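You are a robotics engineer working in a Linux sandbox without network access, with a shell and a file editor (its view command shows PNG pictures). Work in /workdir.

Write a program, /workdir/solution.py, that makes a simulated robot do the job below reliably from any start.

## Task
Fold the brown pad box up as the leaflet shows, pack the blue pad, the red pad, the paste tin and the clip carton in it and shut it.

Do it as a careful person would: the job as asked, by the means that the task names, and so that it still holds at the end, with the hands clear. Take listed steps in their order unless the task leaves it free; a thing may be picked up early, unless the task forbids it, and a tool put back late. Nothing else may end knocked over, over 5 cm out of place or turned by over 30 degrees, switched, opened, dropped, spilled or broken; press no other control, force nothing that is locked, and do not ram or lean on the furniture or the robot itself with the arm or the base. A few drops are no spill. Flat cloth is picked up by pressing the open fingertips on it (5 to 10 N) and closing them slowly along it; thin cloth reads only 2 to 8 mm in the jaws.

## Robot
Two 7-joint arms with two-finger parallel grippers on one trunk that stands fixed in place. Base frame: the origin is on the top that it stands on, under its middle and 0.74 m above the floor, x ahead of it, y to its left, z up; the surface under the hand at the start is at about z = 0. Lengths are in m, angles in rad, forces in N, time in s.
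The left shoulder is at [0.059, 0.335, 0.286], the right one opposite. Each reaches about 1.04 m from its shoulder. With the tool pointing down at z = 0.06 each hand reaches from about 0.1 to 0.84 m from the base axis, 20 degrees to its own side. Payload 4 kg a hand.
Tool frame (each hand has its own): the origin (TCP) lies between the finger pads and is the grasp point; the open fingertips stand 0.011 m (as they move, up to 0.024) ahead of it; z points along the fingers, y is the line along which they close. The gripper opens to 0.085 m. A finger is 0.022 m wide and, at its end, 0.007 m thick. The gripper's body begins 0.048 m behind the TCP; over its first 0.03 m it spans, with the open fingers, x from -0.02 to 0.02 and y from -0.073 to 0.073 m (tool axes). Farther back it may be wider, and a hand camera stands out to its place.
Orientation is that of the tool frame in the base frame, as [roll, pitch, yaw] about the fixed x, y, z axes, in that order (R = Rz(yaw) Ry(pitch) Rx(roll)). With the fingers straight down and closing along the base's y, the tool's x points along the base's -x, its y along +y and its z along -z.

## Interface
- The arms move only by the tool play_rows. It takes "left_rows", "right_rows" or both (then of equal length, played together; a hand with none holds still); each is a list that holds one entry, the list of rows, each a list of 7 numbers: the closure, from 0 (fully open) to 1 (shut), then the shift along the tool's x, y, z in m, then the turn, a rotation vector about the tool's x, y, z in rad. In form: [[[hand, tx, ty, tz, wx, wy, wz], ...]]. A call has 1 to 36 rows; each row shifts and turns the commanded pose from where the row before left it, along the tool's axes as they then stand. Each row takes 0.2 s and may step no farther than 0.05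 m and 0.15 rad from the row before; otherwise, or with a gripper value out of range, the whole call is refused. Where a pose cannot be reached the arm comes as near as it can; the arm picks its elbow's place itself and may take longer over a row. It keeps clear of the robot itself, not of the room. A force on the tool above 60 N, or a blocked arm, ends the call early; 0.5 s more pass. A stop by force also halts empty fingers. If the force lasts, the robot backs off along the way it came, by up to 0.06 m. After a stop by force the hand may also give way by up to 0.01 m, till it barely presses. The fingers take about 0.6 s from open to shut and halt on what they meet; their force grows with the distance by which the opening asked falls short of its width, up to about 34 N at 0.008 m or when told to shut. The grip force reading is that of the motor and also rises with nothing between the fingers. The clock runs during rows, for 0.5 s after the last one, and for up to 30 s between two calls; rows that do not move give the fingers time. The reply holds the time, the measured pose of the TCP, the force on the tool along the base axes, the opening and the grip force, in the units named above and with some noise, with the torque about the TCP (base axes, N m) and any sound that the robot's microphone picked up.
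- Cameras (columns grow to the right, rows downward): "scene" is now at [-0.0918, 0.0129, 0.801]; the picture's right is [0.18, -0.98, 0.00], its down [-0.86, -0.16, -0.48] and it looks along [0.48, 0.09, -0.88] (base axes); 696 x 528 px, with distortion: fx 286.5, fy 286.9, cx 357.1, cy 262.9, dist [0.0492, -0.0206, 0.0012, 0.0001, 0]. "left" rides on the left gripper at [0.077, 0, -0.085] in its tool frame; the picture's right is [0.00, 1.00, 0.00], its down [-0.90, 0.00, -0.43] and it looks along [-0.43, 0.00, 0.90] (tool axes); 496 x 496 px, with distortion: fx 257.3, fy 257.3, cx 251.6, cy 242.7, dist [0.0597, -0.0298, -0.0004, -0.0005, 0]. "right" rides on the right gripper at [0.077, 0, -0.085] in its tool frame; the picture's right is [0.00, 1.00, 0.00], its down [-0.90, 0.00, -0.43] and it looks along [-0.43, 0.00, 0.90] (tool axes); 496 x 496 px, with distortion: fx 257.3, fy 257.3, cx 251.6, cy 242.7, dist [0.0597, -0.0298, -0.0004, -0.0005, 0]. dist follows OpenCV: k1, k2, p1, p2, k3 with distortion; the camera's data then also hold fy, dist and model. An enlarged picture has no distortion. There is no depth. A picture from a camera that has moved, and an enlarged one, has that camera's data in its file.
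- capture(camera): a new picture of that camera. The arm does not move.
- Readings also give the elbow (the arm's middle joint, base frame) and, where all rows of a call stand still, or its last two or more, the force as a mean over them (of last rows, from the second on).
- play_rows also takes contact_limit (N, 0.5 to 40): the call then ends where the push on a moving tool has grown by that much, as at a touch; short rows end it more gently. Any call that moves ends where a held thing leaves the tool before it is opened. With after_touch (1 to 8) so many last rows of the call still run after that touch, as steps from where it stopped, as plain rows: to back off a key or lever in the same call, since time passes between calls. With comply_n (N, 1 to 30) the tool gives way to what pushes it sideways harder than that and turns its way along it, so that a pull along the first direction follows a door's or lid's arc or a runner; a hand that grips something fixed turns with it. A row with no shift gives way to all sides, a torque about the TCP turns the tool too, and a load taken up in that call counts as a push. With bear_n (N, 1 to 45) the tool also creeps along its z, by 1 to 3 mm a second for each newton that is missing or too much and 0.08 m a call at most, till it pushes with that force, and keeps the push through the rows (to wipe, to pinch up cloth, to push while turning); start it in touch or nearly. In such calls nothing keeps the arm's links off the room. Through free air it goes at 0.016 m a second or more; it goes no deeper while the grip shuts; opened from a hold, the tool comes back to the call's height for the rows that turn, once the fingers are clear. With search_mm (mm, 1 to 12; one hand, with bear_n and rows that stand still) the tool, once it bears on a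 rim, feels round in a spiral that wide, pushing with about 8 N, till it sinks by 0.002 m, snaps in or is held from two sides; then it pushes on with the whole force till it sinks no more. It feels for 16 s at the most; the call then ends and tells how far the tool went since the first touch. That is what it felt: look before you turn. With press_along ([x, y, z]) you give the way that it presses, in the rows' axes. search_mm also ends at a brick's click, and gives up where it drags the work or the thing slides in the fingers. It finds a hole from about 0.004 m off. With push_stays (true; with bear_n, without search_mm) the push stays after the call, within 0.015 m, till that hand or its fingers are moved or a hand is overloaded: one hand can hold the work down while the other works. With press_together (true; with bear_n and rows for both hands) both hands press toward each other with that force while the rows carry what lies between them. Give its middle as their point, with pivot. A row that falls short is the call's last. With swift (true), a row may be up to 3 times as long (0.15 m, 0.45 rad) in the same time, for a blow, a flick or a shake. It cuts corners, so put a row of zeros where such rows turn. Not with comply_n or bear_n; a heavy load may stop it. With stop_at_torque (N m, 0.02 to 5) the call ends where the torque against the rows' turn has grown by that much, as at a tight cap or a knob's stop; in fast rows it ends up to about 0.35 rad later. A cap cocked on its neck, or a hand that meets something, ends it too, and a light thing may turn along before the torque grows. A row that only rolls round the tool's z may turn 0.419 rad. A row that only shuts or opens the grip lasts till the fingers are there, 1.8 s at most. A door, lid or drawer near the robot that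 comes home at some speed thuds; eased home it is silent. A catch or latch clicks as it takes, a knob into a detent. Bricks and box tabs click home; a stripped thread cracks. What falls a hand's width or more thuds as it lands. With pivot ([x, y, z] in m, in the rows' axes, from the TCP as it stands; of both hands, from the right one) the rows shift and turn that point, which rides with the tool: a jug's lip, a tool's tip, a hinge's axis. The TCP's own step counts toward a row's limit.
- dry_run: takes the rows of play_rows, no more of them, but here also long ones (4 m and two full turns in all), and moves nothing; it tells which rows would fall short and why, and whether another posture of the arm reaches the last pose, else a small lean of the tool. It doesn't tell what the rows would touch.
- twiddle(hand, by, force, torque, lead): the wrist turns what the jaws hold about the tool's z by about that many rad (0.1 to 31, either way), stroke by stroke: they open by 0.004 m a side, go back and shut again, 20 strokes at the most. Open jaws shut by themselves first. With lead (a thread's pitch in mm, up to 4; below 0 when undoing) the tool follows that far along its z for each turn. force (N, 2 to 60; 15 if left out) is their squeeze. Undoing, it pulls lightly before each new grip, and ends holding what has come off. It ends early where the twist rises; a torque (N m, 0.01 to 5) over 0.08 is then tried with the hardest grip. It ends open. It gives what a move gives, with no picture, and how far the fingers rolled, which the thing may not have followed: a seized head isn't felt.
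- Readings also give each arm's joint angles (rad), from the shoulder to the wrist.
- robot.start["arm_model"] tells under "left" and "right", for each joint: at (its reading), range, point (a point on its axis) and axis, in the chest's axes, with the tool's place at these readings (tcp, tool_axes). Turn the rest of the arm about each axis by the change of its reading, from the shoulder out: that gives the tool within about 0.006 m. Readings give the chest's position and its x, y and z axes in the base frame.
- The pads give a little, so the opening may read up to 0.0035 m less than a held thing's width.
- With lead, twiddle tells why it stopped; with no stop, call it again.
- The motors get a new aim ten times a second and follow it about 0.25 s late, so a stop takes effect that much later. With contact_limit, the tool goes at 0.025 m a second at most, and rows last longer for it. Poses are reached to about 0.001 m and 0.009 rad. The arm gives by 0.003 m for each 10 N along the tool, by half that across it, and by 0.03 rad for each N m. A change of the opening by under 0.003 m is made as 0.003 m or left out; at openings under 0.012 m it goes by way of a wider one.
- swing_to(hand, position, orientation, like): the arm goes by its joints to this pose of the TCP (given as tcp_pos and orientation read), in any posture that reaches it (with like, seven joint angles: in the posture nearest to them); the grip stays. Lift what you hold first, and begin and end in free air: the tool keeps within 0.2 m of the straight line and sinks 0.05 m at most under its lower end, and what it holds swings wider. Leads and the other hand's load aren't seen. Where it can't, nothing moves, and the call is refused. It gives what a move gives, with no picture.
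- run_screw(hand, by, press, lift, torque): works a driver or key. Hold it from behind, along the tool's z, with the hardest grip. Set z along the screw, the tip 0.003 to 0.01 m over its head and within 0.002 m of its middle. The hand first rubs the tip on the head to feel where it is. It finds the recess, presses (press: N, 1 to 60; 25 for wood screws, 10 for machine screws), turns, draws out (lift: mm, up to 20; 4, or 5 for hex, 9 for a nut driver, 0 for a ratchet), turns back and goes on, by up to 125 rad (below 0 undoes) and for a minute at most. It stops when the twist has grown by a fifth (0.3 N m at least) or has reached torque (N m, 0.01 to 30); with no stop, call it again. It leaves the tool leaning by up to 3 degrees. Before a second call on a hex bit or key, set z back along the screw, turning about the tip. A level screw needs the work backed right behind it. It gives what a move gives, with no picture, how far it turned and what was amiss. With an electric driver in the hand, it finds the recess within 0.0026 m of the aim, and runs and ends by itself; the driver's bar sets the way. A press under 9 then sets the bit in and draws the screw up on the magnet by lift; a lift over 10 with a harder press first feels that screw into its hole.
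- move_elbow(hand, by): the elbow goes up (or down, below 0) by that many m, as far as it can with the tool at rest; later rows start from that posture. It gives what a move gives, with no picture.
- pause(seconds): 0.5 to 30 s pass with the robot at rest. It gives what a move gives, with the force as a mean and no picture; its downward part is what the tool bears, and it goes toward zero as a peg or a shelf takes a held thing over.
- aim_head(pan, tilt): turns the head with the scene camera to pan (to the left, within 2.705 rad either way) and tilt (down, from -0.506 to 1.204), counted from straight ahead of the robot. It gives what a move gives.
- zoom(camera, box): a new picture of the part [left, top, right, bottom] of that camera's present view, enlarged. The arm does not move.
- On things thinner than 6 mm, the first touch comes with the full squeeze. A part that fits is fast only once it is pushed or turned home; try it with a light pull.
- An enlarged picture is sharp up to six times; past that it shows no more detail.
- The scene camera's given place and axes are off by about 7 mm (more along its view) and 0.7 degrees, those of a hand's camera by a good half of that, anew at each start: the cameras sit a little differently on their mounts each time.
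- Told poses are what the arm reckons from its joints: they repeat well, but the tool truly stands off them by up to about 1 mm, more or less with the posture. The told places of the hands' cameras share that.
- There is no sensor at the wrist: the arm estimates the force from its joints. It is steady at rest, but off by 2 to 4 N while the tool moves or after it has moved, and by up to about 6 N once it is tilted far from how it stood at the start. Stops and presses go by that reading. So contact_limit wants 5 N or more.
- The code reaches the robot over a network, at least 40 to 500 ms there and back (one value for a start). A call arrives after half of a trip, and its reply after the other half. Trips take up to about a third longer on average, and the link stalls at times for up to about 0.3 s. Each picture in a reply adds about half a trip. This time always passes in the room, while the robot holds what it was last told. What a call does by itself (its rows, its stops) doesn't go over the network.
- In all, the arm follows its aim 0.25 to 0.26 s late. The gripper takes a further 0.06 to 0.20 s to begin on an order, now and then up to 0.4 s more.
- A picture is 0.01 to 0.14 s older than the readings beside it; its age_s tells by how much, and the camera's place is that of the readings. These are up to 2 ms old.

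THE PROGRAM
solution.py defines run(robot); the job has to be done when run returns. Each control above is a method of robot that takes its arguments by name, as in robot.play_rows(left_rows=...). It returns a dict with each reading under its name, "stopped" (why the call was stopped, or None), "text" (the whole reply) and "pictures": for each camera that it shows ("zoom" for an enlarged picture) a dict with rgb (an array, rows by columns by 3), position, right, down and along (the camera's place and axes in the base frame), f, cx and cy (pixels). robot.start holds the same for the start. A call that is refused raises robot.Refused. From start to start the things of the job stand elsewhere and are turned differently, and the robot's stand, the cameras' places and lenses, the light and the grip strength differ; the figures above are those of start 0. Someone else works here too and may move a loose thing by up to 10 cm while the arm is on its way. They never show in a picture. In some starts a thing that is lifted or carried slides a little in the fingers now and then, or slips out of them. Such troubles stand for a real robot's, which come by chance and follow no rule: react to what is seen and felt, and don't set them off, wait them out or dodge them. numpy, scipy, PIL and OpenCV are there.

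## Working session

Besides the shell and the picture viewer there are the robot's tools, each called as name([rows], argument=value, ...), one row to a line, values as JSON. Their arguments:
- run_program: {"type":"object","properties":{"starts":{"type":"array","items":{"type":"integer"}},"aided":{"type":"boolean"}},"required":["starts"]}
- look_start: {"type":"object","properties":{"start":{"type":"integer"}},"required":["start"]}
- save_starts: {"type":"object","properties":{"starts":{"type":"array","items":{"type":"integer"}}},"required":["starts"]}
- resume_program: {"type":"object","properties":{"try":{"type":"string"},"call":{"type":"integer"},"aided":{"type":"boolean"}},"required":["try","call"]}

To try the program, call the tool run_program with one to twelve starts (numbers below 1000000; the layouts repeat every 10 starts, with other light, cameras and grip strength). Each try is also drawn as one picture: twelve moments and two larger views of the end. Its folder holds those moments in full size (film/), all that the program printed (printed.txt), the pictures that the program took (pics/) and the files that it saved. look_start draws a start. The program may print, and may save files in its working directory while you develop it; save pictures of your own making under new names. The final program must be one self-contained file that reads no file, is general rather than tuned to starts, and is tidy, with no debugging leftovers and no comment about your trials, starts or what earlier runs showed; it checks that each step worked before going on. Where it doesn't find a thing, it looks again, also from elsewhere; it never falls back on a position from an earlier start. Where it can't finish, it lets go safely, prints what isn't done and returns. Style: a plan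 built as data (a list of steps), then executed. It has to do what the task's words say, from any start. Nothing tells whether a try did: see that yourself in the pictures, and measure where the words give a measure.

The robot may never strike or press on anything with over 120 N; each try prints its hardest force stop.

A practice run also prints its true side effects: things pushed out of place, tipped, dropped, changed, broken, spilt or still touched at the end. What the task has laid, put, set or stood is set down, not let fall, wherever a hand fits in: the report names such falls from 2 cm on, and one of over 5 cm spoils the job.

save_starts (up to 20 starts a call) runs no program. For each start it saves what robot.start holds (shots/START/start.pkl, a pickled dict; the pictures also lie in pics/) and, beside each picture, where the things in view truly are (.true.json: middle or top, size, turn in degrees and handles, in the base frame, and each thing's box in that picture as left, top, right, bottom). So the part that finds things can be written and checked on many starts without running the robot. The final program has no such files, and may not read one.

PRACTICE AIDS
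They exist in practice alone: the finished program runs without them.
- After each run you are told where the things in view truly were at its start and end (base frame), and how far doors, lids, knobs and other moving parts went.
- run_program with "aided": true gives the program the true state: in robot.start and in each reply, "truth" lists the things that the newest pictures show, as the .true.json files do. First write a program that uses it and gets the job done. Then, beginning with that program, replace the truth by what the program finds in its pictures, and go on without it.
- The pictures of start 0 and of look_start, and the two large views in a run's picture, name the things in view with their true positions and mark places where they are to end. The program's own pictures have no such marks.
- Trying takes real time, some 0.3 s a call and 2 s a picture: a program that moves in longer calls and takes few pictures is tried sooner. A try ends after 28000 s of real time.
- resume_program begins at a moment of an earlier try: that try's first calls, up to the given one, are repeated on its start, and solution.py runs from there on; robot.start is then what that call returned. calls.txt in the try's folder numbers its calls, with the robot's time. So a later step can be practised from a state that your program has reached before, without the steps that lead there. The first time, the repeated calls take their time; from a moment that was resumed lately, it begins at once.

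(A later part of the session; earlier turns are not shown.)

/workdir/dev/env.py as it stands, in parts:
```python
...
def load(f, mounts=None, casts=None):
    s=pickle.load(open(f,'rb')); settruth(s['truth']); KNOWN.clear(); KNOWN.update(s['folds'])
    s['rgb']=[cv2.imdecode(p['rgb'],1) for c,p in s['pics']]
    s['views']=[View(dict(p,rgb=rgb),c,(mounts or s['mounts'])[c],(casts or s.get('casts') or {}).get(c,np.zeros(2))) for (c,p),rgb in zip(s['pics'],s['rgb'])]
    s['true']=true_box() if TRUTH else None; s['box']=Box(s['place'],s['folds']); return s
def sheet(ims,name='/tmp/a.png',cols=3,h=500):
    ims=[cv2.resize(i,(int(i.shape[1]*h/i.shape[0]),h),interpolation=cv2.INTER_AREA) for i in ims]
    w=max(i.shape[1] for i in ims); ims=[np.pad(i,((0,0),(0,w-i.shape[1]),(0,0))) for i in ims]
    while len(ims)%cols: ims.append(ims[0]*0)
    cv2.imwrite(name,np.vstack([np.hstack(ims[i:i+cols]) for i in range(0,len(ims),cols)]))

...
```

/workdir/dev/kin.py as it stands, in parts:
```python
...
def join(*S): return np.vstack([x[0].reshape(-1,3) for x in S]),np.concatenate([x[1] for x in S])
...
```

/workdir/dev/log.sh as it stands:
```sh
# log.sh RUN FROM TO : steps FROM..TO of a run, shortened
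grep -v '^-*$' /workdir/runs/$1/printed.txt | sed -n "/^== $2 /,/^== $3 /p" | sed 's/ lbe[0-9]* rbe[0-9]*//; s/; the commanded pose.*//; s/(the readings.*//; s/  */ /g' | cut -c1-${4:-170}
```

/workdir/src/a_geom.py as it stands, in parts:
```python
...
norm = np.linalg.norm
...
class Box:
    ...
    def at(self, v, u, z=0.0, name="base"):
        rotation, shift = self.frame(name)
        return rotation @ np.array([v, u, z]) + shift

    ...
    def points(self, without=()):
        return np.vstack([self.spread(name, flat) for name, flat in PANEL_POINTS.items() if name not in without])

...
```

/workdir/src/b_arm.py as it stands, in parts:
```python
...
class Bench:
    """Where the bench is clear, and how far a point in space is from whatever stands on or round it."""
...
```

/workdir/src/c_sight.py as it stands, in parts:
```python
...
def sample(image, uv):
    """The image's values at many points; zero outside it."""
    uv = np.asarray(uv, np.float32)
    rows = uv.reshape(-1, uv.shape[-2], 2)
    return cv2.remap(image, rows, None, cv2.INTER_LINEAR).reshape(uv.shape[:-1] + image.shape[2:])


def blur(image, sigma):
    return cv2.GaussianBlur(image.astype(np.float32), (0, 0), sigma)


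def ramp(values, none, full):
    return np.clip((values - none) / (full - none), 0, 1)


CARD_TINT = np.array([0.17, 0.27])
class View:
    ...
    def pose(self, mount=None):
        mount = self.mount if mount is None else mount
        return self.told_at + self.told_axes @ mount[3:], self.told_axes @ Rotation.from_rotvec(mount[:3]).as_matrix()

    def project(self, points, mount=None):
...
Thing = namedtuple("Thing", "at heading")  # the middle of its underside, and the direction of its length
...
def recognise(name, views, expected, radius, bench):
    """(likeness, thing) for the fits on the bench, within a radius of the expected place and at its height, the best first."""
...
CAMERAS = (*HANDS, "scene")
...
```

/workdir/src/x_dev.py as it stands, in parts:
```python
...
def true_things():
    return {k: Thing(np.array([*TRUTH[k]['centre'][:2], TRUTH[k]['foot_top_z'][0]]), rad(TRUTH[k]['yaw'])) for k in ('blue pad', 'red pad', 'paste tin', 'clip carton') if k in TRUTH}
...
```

```bash
pkill -f t5.py; cd /workdir/dev; cat > /tmp/t6.py <<'E'
from env import *
import sys
def recolour(v,sig,b0,b1,r0,r1):
    fine=blur(np.log(v.picture['rgb'].astype(np.float32)+6),sig); t=fine[...,:2]-fine[...,1:]-np.float32(v.cast); red,yellow=t[...,0],t[...,1]
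    v.colours['blue']=ramp(red+yellow,b0,b1); v.colours['red']=ramp(red - yellow, r0, r1) * ramp(red, 0.25, 0.4)
sets=[None,(0.6,-0.12,-0.35,0.2,0.4)]
F=sorted(glob.glob('/workdir/runs/06[02]*/snap_*_thing.pkl')+glob.glob('/workdir/runs/058*/snap_*_thing.pkl'))
rows=[]
for f in F[int(sys.argv[1])::2]:
    j=pickle.load(open(f,'rb'))['judged']
    if j[0]=='paste tin' or j[2]>0.3: continue
    s=load(f); name=j[0]; t=true_things().get(name)
    if t is None: continue
    bench=Bench(*s['state']['bench']) if 'b' not in globals() or b[0]!=f.split('/')[3] else b[1]; b=(f.split('/')[3],bench)
    o=[]
    for p in sets:
        for v in s['views']:
            if p: recolour(v,*p)
        fo=recognise(name,s['views'],Thing(j[1],j[3] if len(j)>3 else 0.0),j[2],bench)
        o+=[fo[0][0] if fo else 0, norm(fo[0][1].at[:2]-t.at[:2]) if fo else 1, max([a for a,th in fo if norm(th.at[:2]-t.at[:2])>0.03],default=0)]
    print(f.split('/')[3],f.split('_')[-2],name[:4],j[2],*np.round(o,4),flush=True)
E
(OMP_NUM_THREADS=1 PYTHONPATH=$PYTHONPATH:. timeout 570 python3 /tmp/t6.py 0 > /tmp/o1 2>&1 &  OMP_NUM_THREADS=1 PYTHONPATH=$PYTHONPATH:. timeout 570 python3 /tmp/t6.py 1 > /tmp/o2 2>&1; wait); cat > /tmp/s6.py <<'E'
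import numpy as np
R=[l.split() for f in ('/tmp/o1','/tmp/o2') for l in open(f)]; R=[r for r in R if len(r)==10]
print(len(R))
for name in ('blue','red','clip'):
    for rad in ('0.02','0.03','0.15'):
        A=np.array([r[4:] for r in R if r[2]==name and r[3]==rad],float)
        if len(A): print(name,rad,len(A),'score p5',np.percentile(A[:,[0,3]],5,0).round(2),'med',np.median(A[:,[0,3]],0).round(2),'err med',np.median(A[:,[1,4]],0).round(4),'p95',np.percentile(A[:,[1,4]],95,0).round(4),'bad max',A[:,[2,5]].max(0).round(2))
for r in R:
    a=np.array(r[4:],float)
    if a[3]<0.6 or a[4]>0.01 or a[5]>0.55: print(*r)
E
python3 /tmp/s6.py
```

```text
508
blue 0.02 39 score p5 [0.22 0.24] med [0.65 0.66] err med [0.0014 0.0014] p95 [0.0096 0.0074] bad max [0. 0.]
blue 0.03 56 score p5 [0.67 0.71] med [0.79 0.8 ] err med [0.0022 0.0021] p95 [0.0074 0.0076] bad max [0.18 0.19]
blue 0.15 55 score p5 [0. 0.] med [0.76 0.78] err med [0.0028 0.0033] p95 [0.0167 0.0167] bad max [0.76 0.59]
red 0.02 36 score p5 [0.55 0.56] med [0.66 0.68] err med [0.0019 0.0016] p95 [0.0033 0.0031] bad max [0. 0.]
red 0.03 52 score p5 [0.64 0.65] med [0.84 0.84] err med [0.0022 0.0023] p95 [0.0065 0.0065] bad max [0.   0.16]
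red 0.15 51 score p5 [0.4 0.4] med [0.82 0.82] err med [0.0035 0.0037] p95 [0.0062 0.0112] bad max [0.56 0.58]
clip 0.02 36 score p5 [0.55 0.58] med [0.87 0.9 ] err med [0.0012 0.0012] p95 [0.0169 0.0169] bad max [0. 0.]
clip 0.03 71 score p5 [0.85 0.86] med [0.93 0.96] err med [0.0017 0.0017] p95 [0.0064 0.0064] bad max [0.35 0.35]
clip 0.15 51 score p5 [0.82 0.84] med [0.87 0.92] err med [0.0025 0.0027] p95 [0.0036 0.0037] bad max [0.48 0.49]
058_start33 0807 red 0.15 0.4466 0.0033 0.1162 0.4482 0.0028 0.1237
058_start35 0849 blue 0.02 0.5809 0.0048 0.0 0.5876 0.0048 0.0
058_start35 0869 red 0.15 0.4532 0.0013 0.0 0.4615 0.0013 0.1282
058_start47 0767 blue 0.15 0.0 0.0169 0.0 0.0 0.0169 0.0
058_start47 0821 red 0.15 0.3268 0.0207 0.0758 0.3393 0.0199 0.0778
060_start33 0497 blue 0.15 0.5112 0.0031 0.0 0.5224 0.0031 0.0
060_start43 0527 blue 0.15 0.0 0.0172 0.0 0.0 0.0172 0.0
060_start43 0581 red 0.15 0.3451 0.0046 0.0849 0.3518 0.0176 0.0863
060_start43 0615 red 0.15 0.5855 0.0003 0.1587 0.5956 0.0019 0.1649
060_start43 0681 clip 0.02 0.0 0.0598 0.0 0.0 0.0598 0.0
060_start45 0745 red 0.15 0.681 0.0027 0.5593 0.7169 0.0024 0.5828
060_start52 0460 blue 0.02 0.5815 0.0004 0.0 0.589 0.0001 0.0
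060_start52 0579 clip 0.02 0.0 0.0612 0.0 0.0 0.0612 0.0
062_start44 0553 red 0.02 0.5602 0.0006 0.0 0.5692 0.0006 0.0
062_start46 0494 blue 0.15 0.8624 0.0027 0.7539 0.8731 0.0039 0.5849
062_start46 0500 blue 0.02 0.2123 0.0096 0.0 0.2143 0.0101 0.0
062_start46 0518 blue 0.15 0.8617 0.0027 0.7553 0.8726 0.0039 0.5822
062_start46 0524 blue 0.02 0.2264 0.0114 0.0 0.2442 0.0073 0.0
062_start46 0543 blue 0.15 0.859 0.0027 0.7552 0.8688 0.0039 0.584
062_start46 0561 blue 0.025 0.5351 0.005 0.0 0.5463 0.0046 0.0
062_start46 0586 red 0.02 0.1565 0.0105 0.0 0.1603 0.0107 0.0
062_start46 0604 red 0.02 0.5599 0.0007 0.0 0.564 0.0007 0.0
058_start33 0793 blue 0.025 0.5599 0.0123 0.0 0.5611 0.0123 0.0
058_start35 0870 red 0.03 0.4188 0.003 0.0 0.4698 0.0024 0.0
058_start35 0885 red 0.02 0.5727 0.0038 0.0 0.5763 0.0016 0.0
058_start38 0805 blue 0.15 0.0 0.016 0.0 0.0 0.016 0.0
058_start38 0843 red 0.15 0.0 0.0159 0.0 0.0 0.0159 0.0
060_start33 0498 blue 0.03 0.5241 0.0048 0.0 0.5263 0.0048 0.0
060_start43 0534 blue 0.2 0.8637 0.0025 0.5518 0.862 0.003 0.5831
060_start45 0654 blue 0.15 0.0 0.0171 0.0 0.0 0.0171 0.0
062_start44 0521 blue 0.02 0.5436 0.004 0.0 0.5428 0.0035 0.0
062_start46 0488 blue 0.02 0.2716 0.0096 0.0 0.2793 0.0031 0.0
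062_start46 0506 blue 0.15 0.8586 0.0027 0.5845 0.869 0.0039 0.5847
062_start46 0512 blue 0.02 0.1631 0.0023 0.0 0.2169 0.0087 0.0
062_start46 0530 blue 0.15 0.8629 0.0027 0.5855 0.8723 0.0039 0.5866
062_start46 0537 blue 0.02 0.3065 0.0049 0.0 0.3221 0.0045 0.0
062_start46 0555 blue 0.02 0.5327 0.0044 0.0 0.5393 0.0045 0.0
062_start46 0582 red 0.02 0.528 0.0027 0.0 0.5392 0.0026 0.0
062_start46 0609 red 0.025 0.5782 0.0014 0.0 0.5732 0.0011 0.0
062_start48 0586 blue 0.15 0.0 0.0166 0.0 0.0 0.0166 0.0
062_start52 0467 blue 0.02 0.587 0.003 0.0 0.5902 0.0002 0.0
```

```bash
cd /workdir; sed -n 330,823p src/d_strokes.py
```

```text
        return [self.closing(axes, place, 1)] + [self.pinching(axes, place, a) for a in (self.over / 2, self.over)]

    def closing(self, axes, place, share):
        """The jaws astride the flap, which at first may lean aside."""
        pose = self.pinching(axes, place, 0, share * self.opening)
        return pose._replace(at=pose.at + AHEAD * share * self.aside)

    def pinching(self, axes, place, angle, opening=0.0):
        start, now = (ORIGIN.folded(self.folds(a)) for a in (0, angle))
        axes = now.frame(self.carrier)[0] @ start.frame(self.carrier)[0].T @ axes
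        return Pose(now.at(*self.spot(place), self.carrier) - axes[:, 2] * SHUT_REACH, axes, opening)

    def work(self, hand, helper):
        hand.move(hand.keys[1], step=0.025)
        hand.move(*[self.closing(hand.axes, hand.place, share) for share in (0.75, 0.5, 0.3, 0.1, 0, 0, 0)])
        hand.move(*[self.pinching(hand.axes, hand.place, a) for a in np.linspace(0, self.over, 13)])
        hand.move(*[self.pinching(hand.axes, hand.place, a) for a in np.linspace(0.9, 0.6, 4) * self.over])
        self.let_go(hand)

    def let_go(self, hand):
        hand.grip(0.04)
        hand.withdraw(0.04)


class RaiseFront(Raise):
    moving, spots, carrier, opening, aside = FRONT_PARTS, MIDDLE_SPOTS, "inner", 0.056, 0.015
    result = {"front": 45, "rim": 50}

    def choices(self):
        return [(penalty, axes, place) for place in (0, 0.03, -0.03, 0.06, -0.06)
                for penalty, axes in square_leans(AHEAD, SIDEWAYS[:5], (0,), (1, 3))]

    def twist(self, place, spots):
        return ((spots[:, 1] - place) / 0.12) ** 2 + (0.064 - spots[:, 0]) * 8

    def folds(self, angle):
        return {"front": angle, "rim": 90 - 0.85 * angle}

    def spot(self, place):
        return 0.137, place, CARD / 2


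class RaiseBack(Raise):
    moving, carrier, fair, over = LID_PARTS, "lid", 2.0, 76
    result = {"back": 25, "lid": 0}

    def choices(self):
        return [((lean + 28) ** 2 / 900 + (8 - tilt) / 20, turn(AHEAD, rad(tilt * side)) @ axes, side)
                for side in (1, -1) for tilt in (8, 0) for lean in (-55, -45, -35, -25, -15, -5)
                for _, axes in square_leans(LEFT, (lean,), (0,), (1, 3))]

    def twist(self, place, spots):
        return ((spots[:, 1] - 0.05 * place) / 0.12) ** 2 + (spots[:, 0] + 0.064) * 8

    def folds(self, angle):
        return {"back": angle, "lid": -0.2 * angle}

    def spot(self, place):
        return -0.175, place * 0.1123, 0.019


class Pinch(Stroke):
    """One finger holds the front wall up while the other brings the inner wall down and its tabs home."""

    moving, spots = FRONT_PARTS, REAR_SPOTS
    hold = 38
    result = locks = {**dict.fromkeys(("front", "left side", "right side", "left front ear", "right front ear"), 89.5),
                      "rim": 81, "inner": 98}
    stages = [{}, {"front": 90}, {"front": 90, "rim": 100}, result]
    # (v, z) of the outer fingertip, outward lean, opening
    path = [(0.118, 0.022, 36, 0.085), (0.085, 0.03, 36, 0.085), (0.064, 0.037, 36, 0.085), (0.064, 0.037, 36, 0.043),
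            (0.064, 0.034, 22, 0.038), (0.064, 0.028, 7, 0.033), (0.064, 0.018, 0, 0.029), (0.0645, 0.0045, 0, 0.029)]

    def choices(self):
        return [(penalty + abs(place), axes, place) for place in (0, 0.03, -0.03)
                for penalty, axes in square_leans(AHEAD, SIDEWAYS[:5], (0,), (1, 3))]

    def twist(self, place, spots):
        return ((spots[:, 1] - place) / (0.06 - spots[:, 0])) ** 2

    @staticmethod
    def astride(axes, place, v, z, lean, opening):
        axes = turn(LEFT, rad(lean)) @ axes
        front = axes[:, 1] * np.sign(axes[0, 1])
        tip = np.array([v, place, z + FINGER_HALF_WIDTH * abs(axes[2, 0])])
        return Pose(tip - front * opening / 2 - axes[:, 2] * reach(opening), axes, opening)

    def keys(self, axes, place):
        return [self.astride(axes, place, *self.path[k]) for k in (0, 2, 5, 7)]

    def work(self, hand, helper):
        def astride(*spot):
            return self.astride(hand.axes, hand.place, *spot)

        hand.move(hand.keys[1])
        for a, b in zip(self.path, self.path[1:]):
            hand.move(*[astride(*spot) for spot in np.linspace(a, b, 7)[1:]])
        hand.move(*[astride(0.0655, 0.005, 0, opening) for opening in (0.026, 0.023, 0.02)])
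        # The tabs rub hard on the base, so the arm helps the jaws by pulling away from the hand that holds.
        home = astride(0.0655, 0.005, 0, 0.01)._replace(opening=0)
        away = unit([0.06 - helper.place[0], hand.place - helper.place[1], 0])
        for pull in (0, 0.008, 0.016, 0.023, 0.029, 0.035):
            hand.move(*[home._replace(at=home.at + away * pull)] * 3, step=0.005)
            if hand.opening() < 0.012 or hand.force() @ away < -36:
                break
        hand.move(home, step=0.005)
        hand.grip(0.035 if hand.opening() < 0.012 else FULL_OPENING)

    def let_go(self, hand):
        hand.grip(FULL_OPENING)

    def done(self, folds):
        return folds["front"] > 80 and folds["rim"] + folds["inner"] > 160


class Close(Stroke):
    """Shut fingers push the lid up and over from behind, back the rear wall, and at last press the lid home."""

    moving, hover = LID_PARTS, 0.17
    ajar = 62
    stages = [{}, {"back": 90}, {"back": 90, "lid": ajar}, {"back": 90, "lid": 80}, {"back": 90, "lid": 90}]
    result = {"back": 88, "lid": 92, "tuck": 87}
    meetings = ((slice(0, 4), 1), (3, 2), (4, 2), (4, 3), (5, 3))

    def choices(self):
        return [(penalty + 4 * abs(place), axes, place) for place in (0, 0.025, -0.025)
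                for penalty, axes in square_leans(-AHEAD, SIDEWAYS[:5], (0, 10), (0, 2))]

    def helper(self, box):
        return Tuck()

    def twist(self, place, spots):
        return 20 * np.abs(spots - place)

    def done(self, folds):
        """With the lid down, a flap that had not gone in would lie flat on a wall."""
        return folds["back"] > 80 and folds["lid"] > 85 and min(folds[name] for name in LID_PARTS[2:]) > 30

    @staticmethod
    def behind(axes, place, back, lid, off=0.0):
        """The tip behind the lid, near its end."""
        box = ORIGIN.folded({"back": back, "lid": lid})
        if back + lid < 90:
            return stylus(box.at(-0.2255, place, 0, "lid") - UP * 0.014 - AHEAD * off, axes, -AHEAD, UP)
        spot = box.at(np.interp(back + lid, (90, 110, 150), (-0.21, -0.205, -0.165)), place, -off, "lid")
        return edge_on(spot, axes, AHEAD, box.way(0, 0, -1, "lid"))

    @staticmethod
    def backing(axes, place, z, off=0.0):
        return stylus(np.array([-0.0655 - off, place, z]), axes, -AHEAD, UP)

    @staticmethod
    def pressing(axes, place, z):
        return stylus(np.array([-0.01, place, z]), axes, UP)

    def keys(self, axes, place):
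        return ([self.behind(axes, place, *folds) for folds in ((18, 0, 0.032), (90, 0), (90, self.ajar))]
                + [self.backing(axes, place, 0.028), self.pressing(axes, place, 0.056)])

    def settle(self, helper):
        near = Tuck.stopping(helper.axes, helper.place, 0.01)
        helper.move(hovering(near), near, helper.keys[1])

    def work(self, hand, helper):
        rear, front = (hand.axes, hand.place), (helper.axes, helper.place)
        # The tip starts low, so that it draws the lid up: the least push toward the hinge would buckle it.
        back, lid = max(hand.job.box.folds["back"] - 6, 10), hand.job.box.folds["lid"]
        hand.move(hand.keys[1], self.behind(*rear, back, lid, 0.032), step=0.02)
        hand.move(*[self.behind(*rear, a, lid, np.interp(a - back, (0, 15), (0.01, 0))) for a in np.linspace(back, 90, 13)],
                  *[self.behind(*rear, 90, a) for a in np.linspace(lid, 30, 6)[1:]], step=0.02)
        out = Tuck.stopping(*front, 0.06)
        helper.move(out)
        hand.move(*[self.behind(*rear, 90, a) for a in np.linspace(30, self.ajar, 10)])
        hand.job.glance([{}, {"back": 90, "lid": self.ajar}], ("tuck",), least=0.45)
        back, lid, tuck = (hand.job.box.folds[name] for name in LID_PARTS[:3])
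        if back < 75 or lid > self.ajar + 15 or tuck < 20:
            raise Stuck("the lid does not stand ready to be tucked in")
        over = Tuck.on_tuck(*front, self.ajar, tuck, 0.012)
        helper.move(out._replace(at=np.append(out.at[:2], over.at[2])), over,
                    Tuck.on_tuck(*front, self.ajar + 2, tuck + 10), step=0.015)
        hand.move(self.behind(*rear, 90, self.ajar, 0.008), self.backing(*rear, 0.08, 0.015),
                  self.backing(*rear, 0.028, 0.015), step=0.02)
        hand.move(self.backing(*rear, 0.028, -0.003), step=0.005)
        for spot in Tuck.path:
            helper.move(Tuck.on_tuck(*front, *spot), step=0.004)
        helper.shift(AHEAD * 0.001)
        hand.move(self.backing(*rear, 0.028, 0.006), self.backing(*rear, 0.075, 0.006),
                  self.pressing(*rear, 0.075), self.pressing(*rear, 0.056))
        helper.shift((0.03, 0, 0.005))
        hand.move(self.pressing(*rear, 0.043), step=0.002)
        hand.move(self.pressing(*rear, 0.055), step=0.003)


class Tuck(Stroke):
    """Shut fingers keep the tray from sliding, then fold the tuck in behind the front wall."""

    moving = LID_PARTS + FRONT_PARTS
    stages = [{}, {"back": 90, "lid": Close.ajar}, {"back": 90, "lid": 80}]
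    # (lid, tuck, how far the tip is sent into the card)
    path = [(64, 70, -0.002), (65, 85, -0.004), (66, 100, -0.006), (70, 102, -0.007), (74, 102, -0.007), (78, 100, -0.007)]

    def choices(self):
        return [(penalty / 4 + 4 * abs(place), axes, place) for place in (0, 0.025, -0.025)
                for penalty, axes in square_leans(AHEAD, SIDEWAYS[:3], (30,), (1, 3))]

    @staticmethod
    def stopping(axes, place, off=0.0):
        return edge_on(np.array([0.0655 + off, place, 0.025]), axes, -AHEAD, AHEAD)

    @staticmethod
    def on_tuck(axes, place, lid, tuck, off=0.0):
        box = ORIGIN.folded({"back": 90, "lid": lid, "tuck": tuck})
        return edge_on(box.at(-0.2425, place, -off, "tuck"), axes, -AHEAD, box.way(0, 0, -1, "tuck"))

    def keys(self, axes, place):
        return [self.stopping(axes, place), self.on_tuck(axes, place, Close.ajar, 45), self.on_tuck(axes, place, 78, 100)]



# ---------------------------------------------------------------- sliding the box and carrying things

def detour(start, via, goal, room, scale, count):
    """A short path of even steps, near a first guess, along which room(points) stays above zero as far as it can."""
    random = np.random.default_rng(0)
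    blend = np.maximum(1 - np.abs(np.linspace(0, 4, 25)[:, None] - np.arange(5)), 0)
    corners = np.array([start, (start + via) / 2, via, (via + goal) / 2, goal])
    for scatter in np.geomspace(0.07, 0.004, 40):
        trials = corners + blend[::6, 1:4] @ random.normal(0, scatter, (50, 3, len(start))) / scale
        trials[0] = corners
        paths = blend @ trials
        steps = norm(np.diff(paths, axis=1) * scale, axis=-1)
        costs = np.sqrt(24 * (steps ** 2).sum(1)) + 20 * (np.maximum(-room(paths)[:, 1:], 0) * (0.02 + steps) * 12).sum(1)
        corners = trials[costs.argmin()]
    along = np.append(0, np.cumsum(steps[costs.argmin()]))
    even = np.linspace(0, along[-1], count + 1)
    return np.column_stack([np.interp(even, along, column) for column in paths[costs.argmin()].T]), costs.min()


class Slide(Stroke):
    """Both hands press on the flat blank and take it through some places."""

    hold, tolerance = 10, 0.025
    spots = (grid((0.135, 0.085, 0.0, -0.085, -0.14, -0.2), (-0.09, 0, 0.09))
             + grid((0.085, 0, -0.085), (-0.138, 0.138)) + grid((-0.24,), (-0.07, 0, 0.07)))

    def __init__(self, box, places):
        self.steps = [Box([*box.local(Box(place).at(0, 0))[:2], place[2] - box.place[2]]) for place in places]
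        self.meetings = [(k, k) for k in range(len(places) + 1)]

    def choices(self):
        return [(penalty, axes, spot) for penalty, axes in free_leans((0, 25), 6) for spot in self.spots]

    def keys(self, axes, place):
        return [stylus(step.at(*place, CARD), axes, UP) for step in self.steps]

    def twist(self, place, spots):
        return (0.22 / np.maximum(norm(spots - place, axis=1), 0.01)) ** 3

    def helper(self, box):
        return self

    def perform(self, hand, helper):
        rig, paths = hand.rig, {}
        for one in (hand, helper):
            self.settle(one)
            depth = rig.aim[one.name].at[2] - one.keys[1].at[2]
            paths[one.name] = [pose._replace(at=pose.at + UP * depth) for pose in one.world(one.keys[1:])]
        count = int(max(norm(b.at - a.at) for path in paths.values() for a, b in zip(path, path[1:])) / 0.012) + 1
        ended = rig.play({name: [a._replace(at=at) for a, b in zip(path, path[1:]) for at in np.linspace(a.at, b.at, count + 1)[1:]]
                          for name, path in paths.items()}, contact_limit=22)
        for one in (hand, helper): show(rig, one.name, 'drag')  #D
        if not ended:
            raise Stuck("a fingertip caught on the bench")


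class Tow(Slide):
    """One hand pinches a side that stands, and takes the box through some places."""

    tolerance = 0.008

    def __init__(self, box, places):
        super().__init__(box, places)
        self.sides = [side for side, name in ((1, "left side"), (-1, "right side")) if box.folds[name] > 60]

    def choices(self):
        return [(penalty, axes, (v, side * 0.119, 0.03)) for side in self.sides for v in (0, 0.03, -0.03)
                for penalty, axes in square_leans(LEFT, SIDEWAYS, (0,), (1, 3))]

    def keys(self, axes, place):
        turned = [step.frame()[0] @ axes for step in self.steps]
        return [Pose(step.at(*place) - axes[:, 2] * SHUT_REACH, axes, 0.03) for step, axes in zip(self.steps, turned)]

    def obstacles(self, box):
        return [(box.standing(), FINGERTIPS)] * 2

    def helper(self, box):
        return None

    def perform(self, hand):
        hand.move(hand.keys[1])
        hand.grip(0)
        hand.move(*[key._replace(opening=0) for key in hand.keys[1:]], step=0.015)
        self.let_go(hand)

    def let_go(self, hand):
        hand.grip(0.03)


TRAY = np.array([[-0.066, -0.1135], [0.053, 0.1135]])  # (v, u) of the floor on which the lid's flaps do not come down
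OVER_WALL = 0.06


def footprint(name, thing):
    """Points on and in the outline of a thing's underside."""
    outline = OUTLINES[name]
    flat = fill(outline.points[outline.vertices], 0.006)
    flat = flat[outside_by(outline, flat) < 1e-4]
    return flat @ turn(UP, thing.heading)[:, :2].T + thing.at


def in_box(box, thing):
    return Thing(box.local(thing.at), thing.heading - box.place[2])


def on_bench(box, thing):
    return Thing(box.at(*thing.at), thing.heading + box.place[2])


class Pack:
    """Take a thing from above and set it down in the tray, with its length across the tray."""

    fair, result = 2.0, {}

    def __init__(self, name, width, lengthwise, spot):
        self.name, self.width, self.lengthwise = name, width, lengthwise
        self.usual = self.spot = np.array(spot)
        self.cameras = (np.pi / 2, -np.pi / 2) if lengthwise else (0, np.pi)
        self.round = OUTLINES[name] is DISC

    def swept(self, box):
        return box.standing()

    def menus(self, box):
        return None

    @staticmethod
    def room(points, packed):
        """How far sets of points keep inside the tray's floor and from the things on it, all in the box's own frame."""
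        gaps = [(points[..., :2] - TRAY[0]).min(-1), (TRAY[1] - points[..., :2]).min(-1)]
        gaps += [outside_by(OUTLINES[name], (points - thing.at) @ turn(UP, thing.heading)) for name, thing in packed.items()]
        return np.min(gaps, (0, -1))

    def done(self, thing, packed):
        return self.room(footprint(self.name, thing), packed) > -0.002

    def choose_spot(self, packed):
        """Of the spots with room for the thing and the fingers, take the one nearest to the usual."""
        closing, across = (LEFT, AHEAD) if self.lengthwise else (AHEAD, LEFT)
        fingers = [s * (self.width / 2 + 0.011) * closing + t * FINGER_HALF_WIDTH * across for s, t in grid((1, -1), (-1, 0, 1))]
        shape = np.vstack([footprint(self.name, Thing(np.zeros(3), np.pi / 2)), fingers])
        spots = self.usual + np.array(grid(np.arange(-24, 25) * 0.003, np.arange(-48, 49) * 0.003))
        knuckles = np.column_stack([spots[:, 0], np.abs(spots[:, 1])]) + (self.width / 2 + 0.03) * closing[:2]
        spots = spots[(knuckles < TRAY[1]).all(1)]
        room = self.room(spots[:, None] @ np.eye(2, 3) + shape, packed)
        if room.max() < 0.001:
            raise Failed("there is no room for it in the tray")
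        self.spot = spots[np.argmin(norm(spots - self.usual, axis=1) + 40 * np.maximum(0.004 - room, 0))]

    def holding(self, arm, at, camera, opening, most=3):
        """The grip on the thing when its underside is at a point; near the shoulder the wrist has to lean away."""
        away = (at - arm.shoulder) * [1, 1, 0]
        axes = leaning(unit(away), np.clip((0.27 - norm(away)) * 170, 0, most), level(camera))
        return Pose(at - axes[:, 2] * (reach(self.width) + 0.002), axes, opening)

    def taking(self, arm, thing, camera):
        return self.holding(arm, thing.at, camera, min(self.width + 0.018, FULL_OPENING))

    def paths(self, arms, hand, bench, thing, box):
        """Ways for the thing's underside, on either side of the mast: low, but over the wall of the tray."""
        lid = box.standing(set(PANELS) - set(LID_PARTS))
        lid = lid[lid[:, 2] > 0.042][::2] * [1, 1, 0]
        keep_off = [(np.array(spot), distance) for spot, distance in (
            ((0.02, 0, 0), 0.135), ((-0.05, 0, 0), 0.135), (arms[hand].column[0], 0.21), (arms[OTHER[hand]].column[0], 0.16))]

        def room(points):
            points = points @ np.eye(2, 3)
            return np.min([norm(points - spot, axis=-1) - distance for spot, distance in keep_off]
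                          + [bench.support(points) - 0.05, bench.apart(points) - 0.06,
                             gap(points[..., None, :], 0.0, lid, 0.07)], 0)

        start, goal = thing.at[:2], box.at(*self.spot)[:2]
        vias = [(start + goal) / 2]
        if to_segment(np.zeros(2), start, goal) < 0.16:
            vias = [side * 0.17 * unit(goal - start)[::-1] * [1, -1] for side in (1, -1)]
        for via in vias:
            points = detour(start, via, goal, room, 1.0, 12)[0] @ np.eye(2, 3)
            outside = (np.abs(box.local(points)[:, :2]) - [0.066, 0.121]).max(1)
            points[:, 2] = np.where(outside < 0.11, OVER_WALL, 0.043)
            if gap(points * [1, 1, 0], 0.0, lid, 0.05) > 0 and bench.support(points).min() > 0.01:
                yield points

    def menu(self, arms, hand, bench, things, box):
        thing = things[self.name]
        neighbours = np.vstack([footprint(name, other) for name, other in things.items() if name != self.name]) * [1, 1, 0]
        picks = np.arange(8) * np.pi / 4 if self.round else np.add(self.cameras, thing.heading)
        arm, options = arms[hand], []
        for points in self.paths(arms, hand, bench, thing, box):
            along = np.linspace(0, 1, len(points))
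            for pick, put, extra, timing in itertools.product(picks, self.cameras, (0, -1, 1), (1, 0.5, 2)):
                spin = wrap(box.place[2] + np.pi / 2 + put - pick) + 2 * np.pi * extra
                if abs(spin) < 4.5:
                    take = self.taking(arm, thing, pick)
                    fingers = hand_spheres(take.opening)[0][:2] @ take.axes.T + take.at
                    crowding = 150 * max(0.014 - gap(fingers * [1, 1, 0], 0, neighbours, 0), 0)
                    carried = [self.holding(arm, point, pick + spin * f ** timing, self.width, 3 + 40 * f * (1 - f))
                               for point, f in zip(points, along)]
                    leave = self.holding(arm, box.at(*self.spot, CARD), pick + spin, self.width)
                    options.append(Option(crowding + 0.15 * abs(spin) + 0.2 * abs(np.log(timing)),
                                          [hovering(take, 0.12), take, *carried, leave], None, pick - thing.heading))
        if not options:
            return None
        obstacles = [(box.standing(), FINGERTIPS * (k > 1)) for k in range(len(options[0].keys))]
        return make_menu(options, obstacles)._replace(first=8)

    def camera(self, hand, thing):
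        """The heading of the hand's camera for a grip on the thing, next to the one that it has."""
        now = np.arctan2(*hand.rig.aim[hand.name].axes[1::-1, 0])
        return now if self.round else now + wrap(2 * (thing.heading + self.cameras[0] - now)) / 2

    def take(self, hand, thing):
        """Feel for the surface beside the thing, centre the fingers on it and grip it."""
        rig, name, arm = hand.rig, hand.name, hand.rig.arms[hand.name]
        above = self.taking(arm, at_height(thing, 0.036), self.camera(hand, thing))
        rig.move(name, hovering(above, 0.08), above, step=0.02)
        rig.shift(name, -UP * 0.05, step=0.003, contact_limit=8)
        floor = rig.measured(name).at[2] - reach(above.opening)
        print('   floor %.4f' % floor, end=' '); show(rig, name, 'touch')  #D
        floor = float(np.clip(floor, 0, None))
        if floor > 0.024:
            raise Stuck("the fingers met something on the way down")
        rig.shift(name, UP * 0.004)
        seen = hand.job.sighting(self.name, [hand.job.eyes.view(name)], at_height(thing, floor), 0.02, CLOSE_UP)
        if seen is None:
            raise Stuck(f"the {self.name} is not between the fingers")
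        rig.move(name, self.taking(arm, seen, self.camera(hand, thing)), step=0.004)
        hand.grip(0)
        show(rig, name, 'grip')  #D
        if abs(hand.opening() - self.width) > 0.012:
            raise Stuck(f"the fingers did not get hold of the {self.name}")

    def carry(self, hand, *poses, **options):
        """Tells whether the hand went all the way; the thing is looked for under the hand if it has slipped out."""
        rig = hand.rig
        ended = rig.move(hand.name, *[pose._replace(opening=0) for pose in poses], carrying=True, **options)
        hand.job.things[self.name] = self.underside(hand)
        if hand.opening() < self.width - 0.012 or "held thing" in (rig.reading["stopped"] or ""):
            raise Stuck(f"the {self.name} slipped out of the fingers")
        return ended

    def underside(self, hand):
        """Where the thing is if it sits in the middle of the grip."""
        pose = hand.rig.measured(hand.name)
        return Thing(pose.at + pose.axes[:, 2] * (reach(self.width) + 0.002), np.arctan2(*pose.axes[1::-1, 0]) - self.cameras[0])

    def put(self, hand, limit):
        """See how the thing sits in the fingers, and lower it till it rests on its spot."""
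        job, leave = hand.job, hand.keys[-1]
        job.glance(cameras=("scene", hand.name))
        meant = self.underside(hand)
        seen = job.sighting(self.name, job.views[-1:], meant, 0.025, CLOSE_UP) or meant
        camera = np.arctan2(*leave.axes[1::-1, 0])
        camera += wrap(2 * (job.box.place[2] + np.pi / 2 + self.cameras[0] - camera)) / 2
        print('   in hand', (seen.at - meant.at) @ hand.rig.aim[hand.name].axes * 1e3)  #D
        above, below = (self.holding(hand.rig.arms[hand.name], job.box.at(*self.spot, z) + meant.at - seen.at, camera, 0)
                        for z in (OVER_WALL, -0.001))
        self.carry(hand, above, step=0.01)
        self.carry(hand, below, step=0.003, contact_limit=limit)
        show(hand.rig, hand.name, 'down %.4f' % self.underside(hand).at[2])  #D
        if self.underside(hand).at[2] < CARD + 0.013:
            return True
        self.carry(hand, above, step=0.01)
        return False

    def perform(self, hand, thing):
        self.take(hand, thing)
        if not (self.carry(hand, *hand.keys[2:-1], step=0.02) and any(self.put(hand, limit) for limit in (8, 11, 14))):
            raise Stuck(f"the {self.name} met something on its way")
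        hand.grip(self.width + 0.008)

    def let_go(self, hand):
        """Set down whatever is still between the fingers."""
        if hand.rig.aim[hand.name].opening == 0 and hand.opening() > 0.012:
            hand.rig.shift(hand.name, -UP * max(self.underside(hand).at[2], 0.002), step=0.003, contact_limit=8, carrying=True)
            hand.grip(min(hand.opening() + 0.008, FULL_OPENING))
```

```bash
cd /workdir/dev; sh log.sh 062_start44 15 16 150 | grep THING | head -8; cat > /tmp/t7.py <<'E'
from env import *
import sys
ims=[]
for a in sys.argv[1:]:
    r,n=a.split(':')
    s=load(f'/workdir/runs/{r}/snap_{int(n):04d}_thing.pkl'); v=s['views'][-1]; rgb=s['rgb'][-1]; name=s['judged'][0]
    t=true_things()[name]; uv=v.project(t.at[None]+[0,0,0.01])[0].astype(int)
    h=int(0.07*v.focal[0]/norm(t.at-v.pose()[0]))
    sl=np.s_[max(uv[1]-h,0):uv[1]+h,max(uv[0]-h,0):uv[0]+h]
    k={'blue pad':'blue','red pad':'red','paste tin':'orange','clip carton':'blue'}[name]
    ims+=[rgb[sl][...,::-1].copy(),(np.dstack([v.colours[k],v.colours['plain']*0.5,v.colours['glaring orange']])[sl]*255).astype(np.uint8)]
    print(a,v.camera,v.cast)
sheet(ims,cols=4,h=330)
E
OMP_NUM_THREADS=1 PYTHONPATH=$PYTHONPATH:. python3 /tmp/t7.py 062_start46:500 062_start46:512 062_start46:586 062_start46:555
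```

```text
 THING past r0.15 ['0.85', '0.84', '0.00'] [-2. -1. -5.] -58 #572
 THING past r0.03 ['0.87', '0.85', '0.00'] [-5. -3. 0.] -49 #573
 THING past r0.02 ['0.94', '0.94', '0.00'] [-1. -0. 0.] 78 #579
 THING past r0.02 ['0.00', '0.00'] [-85. -40. -0.] 75 #583
 THING past r0.15 ['0.77', '0.77', '0.41'] [-1. 1. -5.] 24 #590
 THING past r0.03 ['0.80', '0.79', '0.77'] [-5. 1. 0.] 54 #591
 THING past r0.02 ['0.94', '0.94', '0.73'] [-1. 1. 0.] 58 #596
 THING past r0.02 ['0.94', '0.92', '0.00'] [-1. 2. -0.] 50 #600
062_start46:500 left [-0.157 -0.006]
062_start46:512 left [-0.157 -0.006]
062_start46:586 left [-0.157 -0.006]
062_start46:555 right [-0.083 -0.003]
```

View /tmp/a.png

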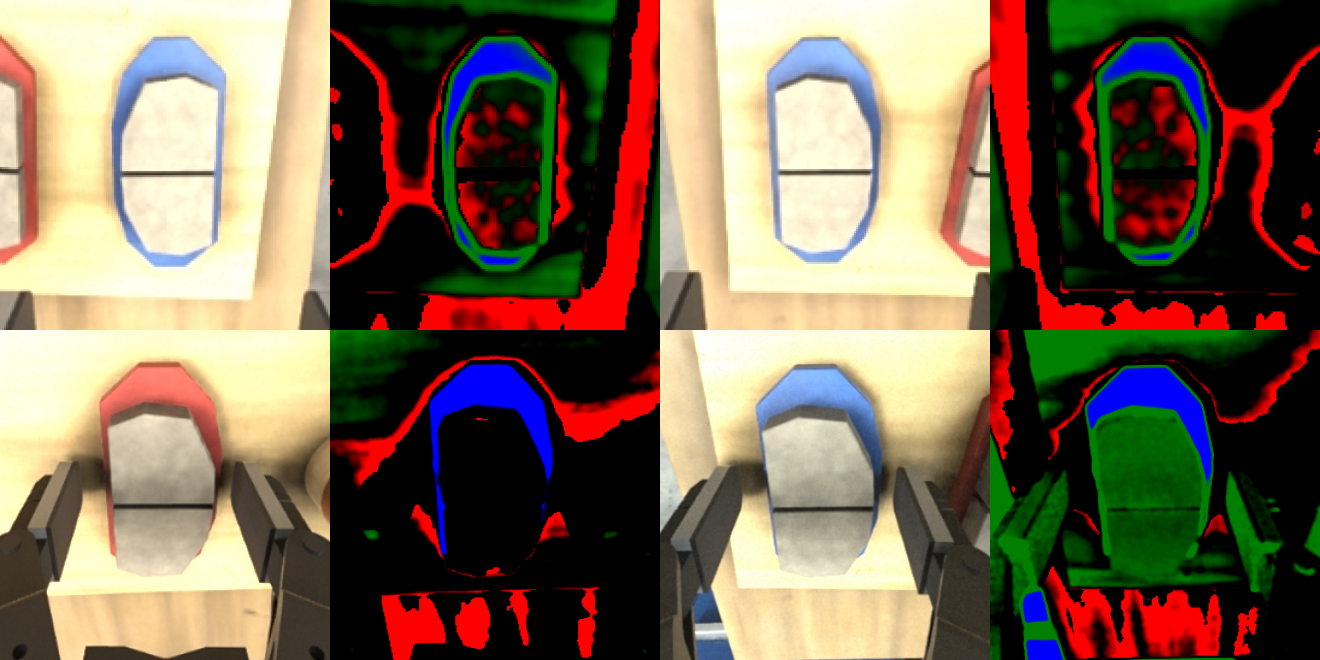

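```bash
cd /workdir/dev; cat > /tmp/t8.py <<'E'
from env import *
import sys,os
seen=set()
for d in sorted(glob.glob('/workdir/runs/0[56]*'))[::-1]:
    k=d.split('_')[-1]; F=sorted(glob.glob(d+'/snap_*calib.pkl'))
    if k in seen or len(F)<2: continue
    seen.add(k); s=load(F[-1]); b=s['true']; o=[]
    for c in CAMERAS:
        px=np.vstack([sample(blur(v.picture['rgb'],1.3),v.project(b.points()))[sample(np.uint8(v.brown),v.project(b.points()))>0] for v in s['views'] if v.camera==c]+[np.zeros((0,3))])
        if not len(px): o.append('-'); continue
        L=np.log(px+6); t=L[:,:2]-L[:,1:]-CARD_TINT
        ok=px[:,0]<240
        o.append('R%3d %5.2f %5.2f ok%3d%% %5.2f %5.2f'%(np.median(px[:,0]),*np.median(t,0),100*ok.mean(),*(np.median(t[ok],0) if ok.any() else (0,0))))
    print(k,' | '.join(o))
E
OMP_NUM_THREADS=1 PYTHONPATH=$PYTHONPATH:. python3 /tmp/t8.py
```

```text
start52 R213  0.01 -0.02 ok 94%  0.01 -0.02 | R173  0.01 -0.02 ok100%  0.01 -0.02 | R136 -0.01 -0.03 ok100% -0.01 -0.03
start48 R135 -0.03 -0.02 ok100% -0.03 -0.02 | R147 -0.04 -0.03 ok100% -0.04 -0.03 | R104  0.00 -0.01 ok100%  0.00 -0.01
start46 R254 -0.16 -0.01 ok 14% -0.06  0.01 | R252 -0.09 -0.00 ok 20% -0.07  0.01 | R196  0.04  0.07 ok100%  0.04  0.07
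start44 R166 -0.04 -0.07 ok100% -0.04 -0.07 | R172 -0.03 -0.07 ok100% -0.03 -0.07 | R146 -0.02 -0.08 ok100% -0.02 -0.08
start34 R196  0.02 -0.01 ok100%  0.02 -0.01 | R162  0.02  0.02 ok100%  0.02  0.02 | R143 -0.05 -0.02 ok100% -0.05 -0.02
start57 R137 -0.05 -0.06 ok100% -0.05 -0.06 | R212 -0.04 -0.05 ok 79% -0.03 -0.04 | R123 -0.00 -0.00 ok100% -0.00 -0.00
start45 R146  0.01  0.02 ok100%  0.01  0.02 | R174 -0.03 -0.02 ok100% -0.03 -0.02 | R118 -0.01 -0.01 ok100% -0.01 -0.01
start43 R195 -0.01 -0.02 ok100% -0.01 -0.02 | R213 -0.04 -0.03 ok 99% -0.04 -0.03 | R164  0.01  0.01 ok100%  0.01  0.01
start33 R228  0.00 -0.01 ok 68%  0.00 -0.00 | R174 -0.02 -0.03 ok100% -0.02 -0.03 | R156  0.04  0.02 ok100%  0.04  0.02
start47 R183 -0.02 -0.01 ok100% -0.02 -0.01 | R177 -0.01  0.00 ok100% -0.01  0.00 | R147  0.01  0.03 ok100%  0.01  0.03
start38 R116  0.02 -0.01 ok100%  0.02 -0.01 | R145  0.04  0.02 ok100%  0.04  0.02 | R108  0.06  0.01 ok100%  0.06  0.01
start36 R197 -0.02 -0.02 ok100% -0.02 -0.02 | R203  0.01 -0.02 ok 93%  0.01 -0.02 | R172 -0.02 -0.01 ok100% -0.02 -0.01
start35 R172 -0.01 -0.01 ok100% -0.01 -0.01 | R169 -0.02 -0.01 ok 99% -0.02 -0.01 | R125  0.02  0.02 ok100%  0.02  0.02
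start29 R151 -0.02 -0.02 ok100% -0.02 -0.02 | R171 -0.01 -0.02 ok100% -0.01 -0.02 | R130 -0.00 -0.02 ok100% -0.00 -0.02
start27 R173 -0.01 -0.02 ok100% -0.01 -0.02 | R204 -0.01 -0.03 ok100% -0.01 -0.03 | R163  0.00  0.01 ok100%  0.00  0.01
start25 R181  0.04  0.02 ok100%  0.04  0.02 | R203  0.10  0.03 ok 93%  0.10  0.03 | R152  0.01  0.01 ok100%  0.01  0.01
start22 R194  0.01  0.04 ok100%  0.01  0.04 | R183  0.01  0.05 ok 98%  0.01  0.05 | R156 -0.01  0.02 ok100% -0.01  0.02
start21 R177 -0.00  0.01 ok100% -0.00  0.01 | R148  0.01  0.04 ok100%  0.01  0.04 | R152  0.04  0.04 ok100%  0.04  0.04
start20 R203  0.05  0.05 ok 98%  0.05  0.05 | R155  0.01  0.03 ok100%  0.01  0.03 | R183  0.03  0.06 ok100%  0.03  0.06
start28 R202 -0.01 -0.03 ok100% -0.01 -0.03 | R216 -0.00 -0.04 ok 98% -0.00 -0.04 | R143 -0.04 -0.02 ok100% -0.04 -0.02
start17 R205 -0.04 -0.06 ok 98% -0.04 -0.06 | R214 -0.04 -0.08 ok 95% -0.04 -0.08 | R147 -0.02 -0.06 ok100% -0.02 -0.06
start16 R191  0.02  0.00 ok100%  0.02  0.00 | R175  0.01 -0.01 ok100%  0.01 -0.01 | R151 -0.00  0.02 ok100% -0.00  0.02
start15 R165  0.01  0.04 ok100%  0.01  0.04 | R159 -0.00  0.03 ok100% -0.00  0.03 | R164 -0.01  0.01 ok100% -0.01  0.01
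start13 R147 -0.08 -0.09 ok100% -0.08 -0.09 | R181 -0.05 -0.08 ok100% -0.05 -0.08 | R122 -0.04 -0.03 ok100% -0.04 -0.03
```

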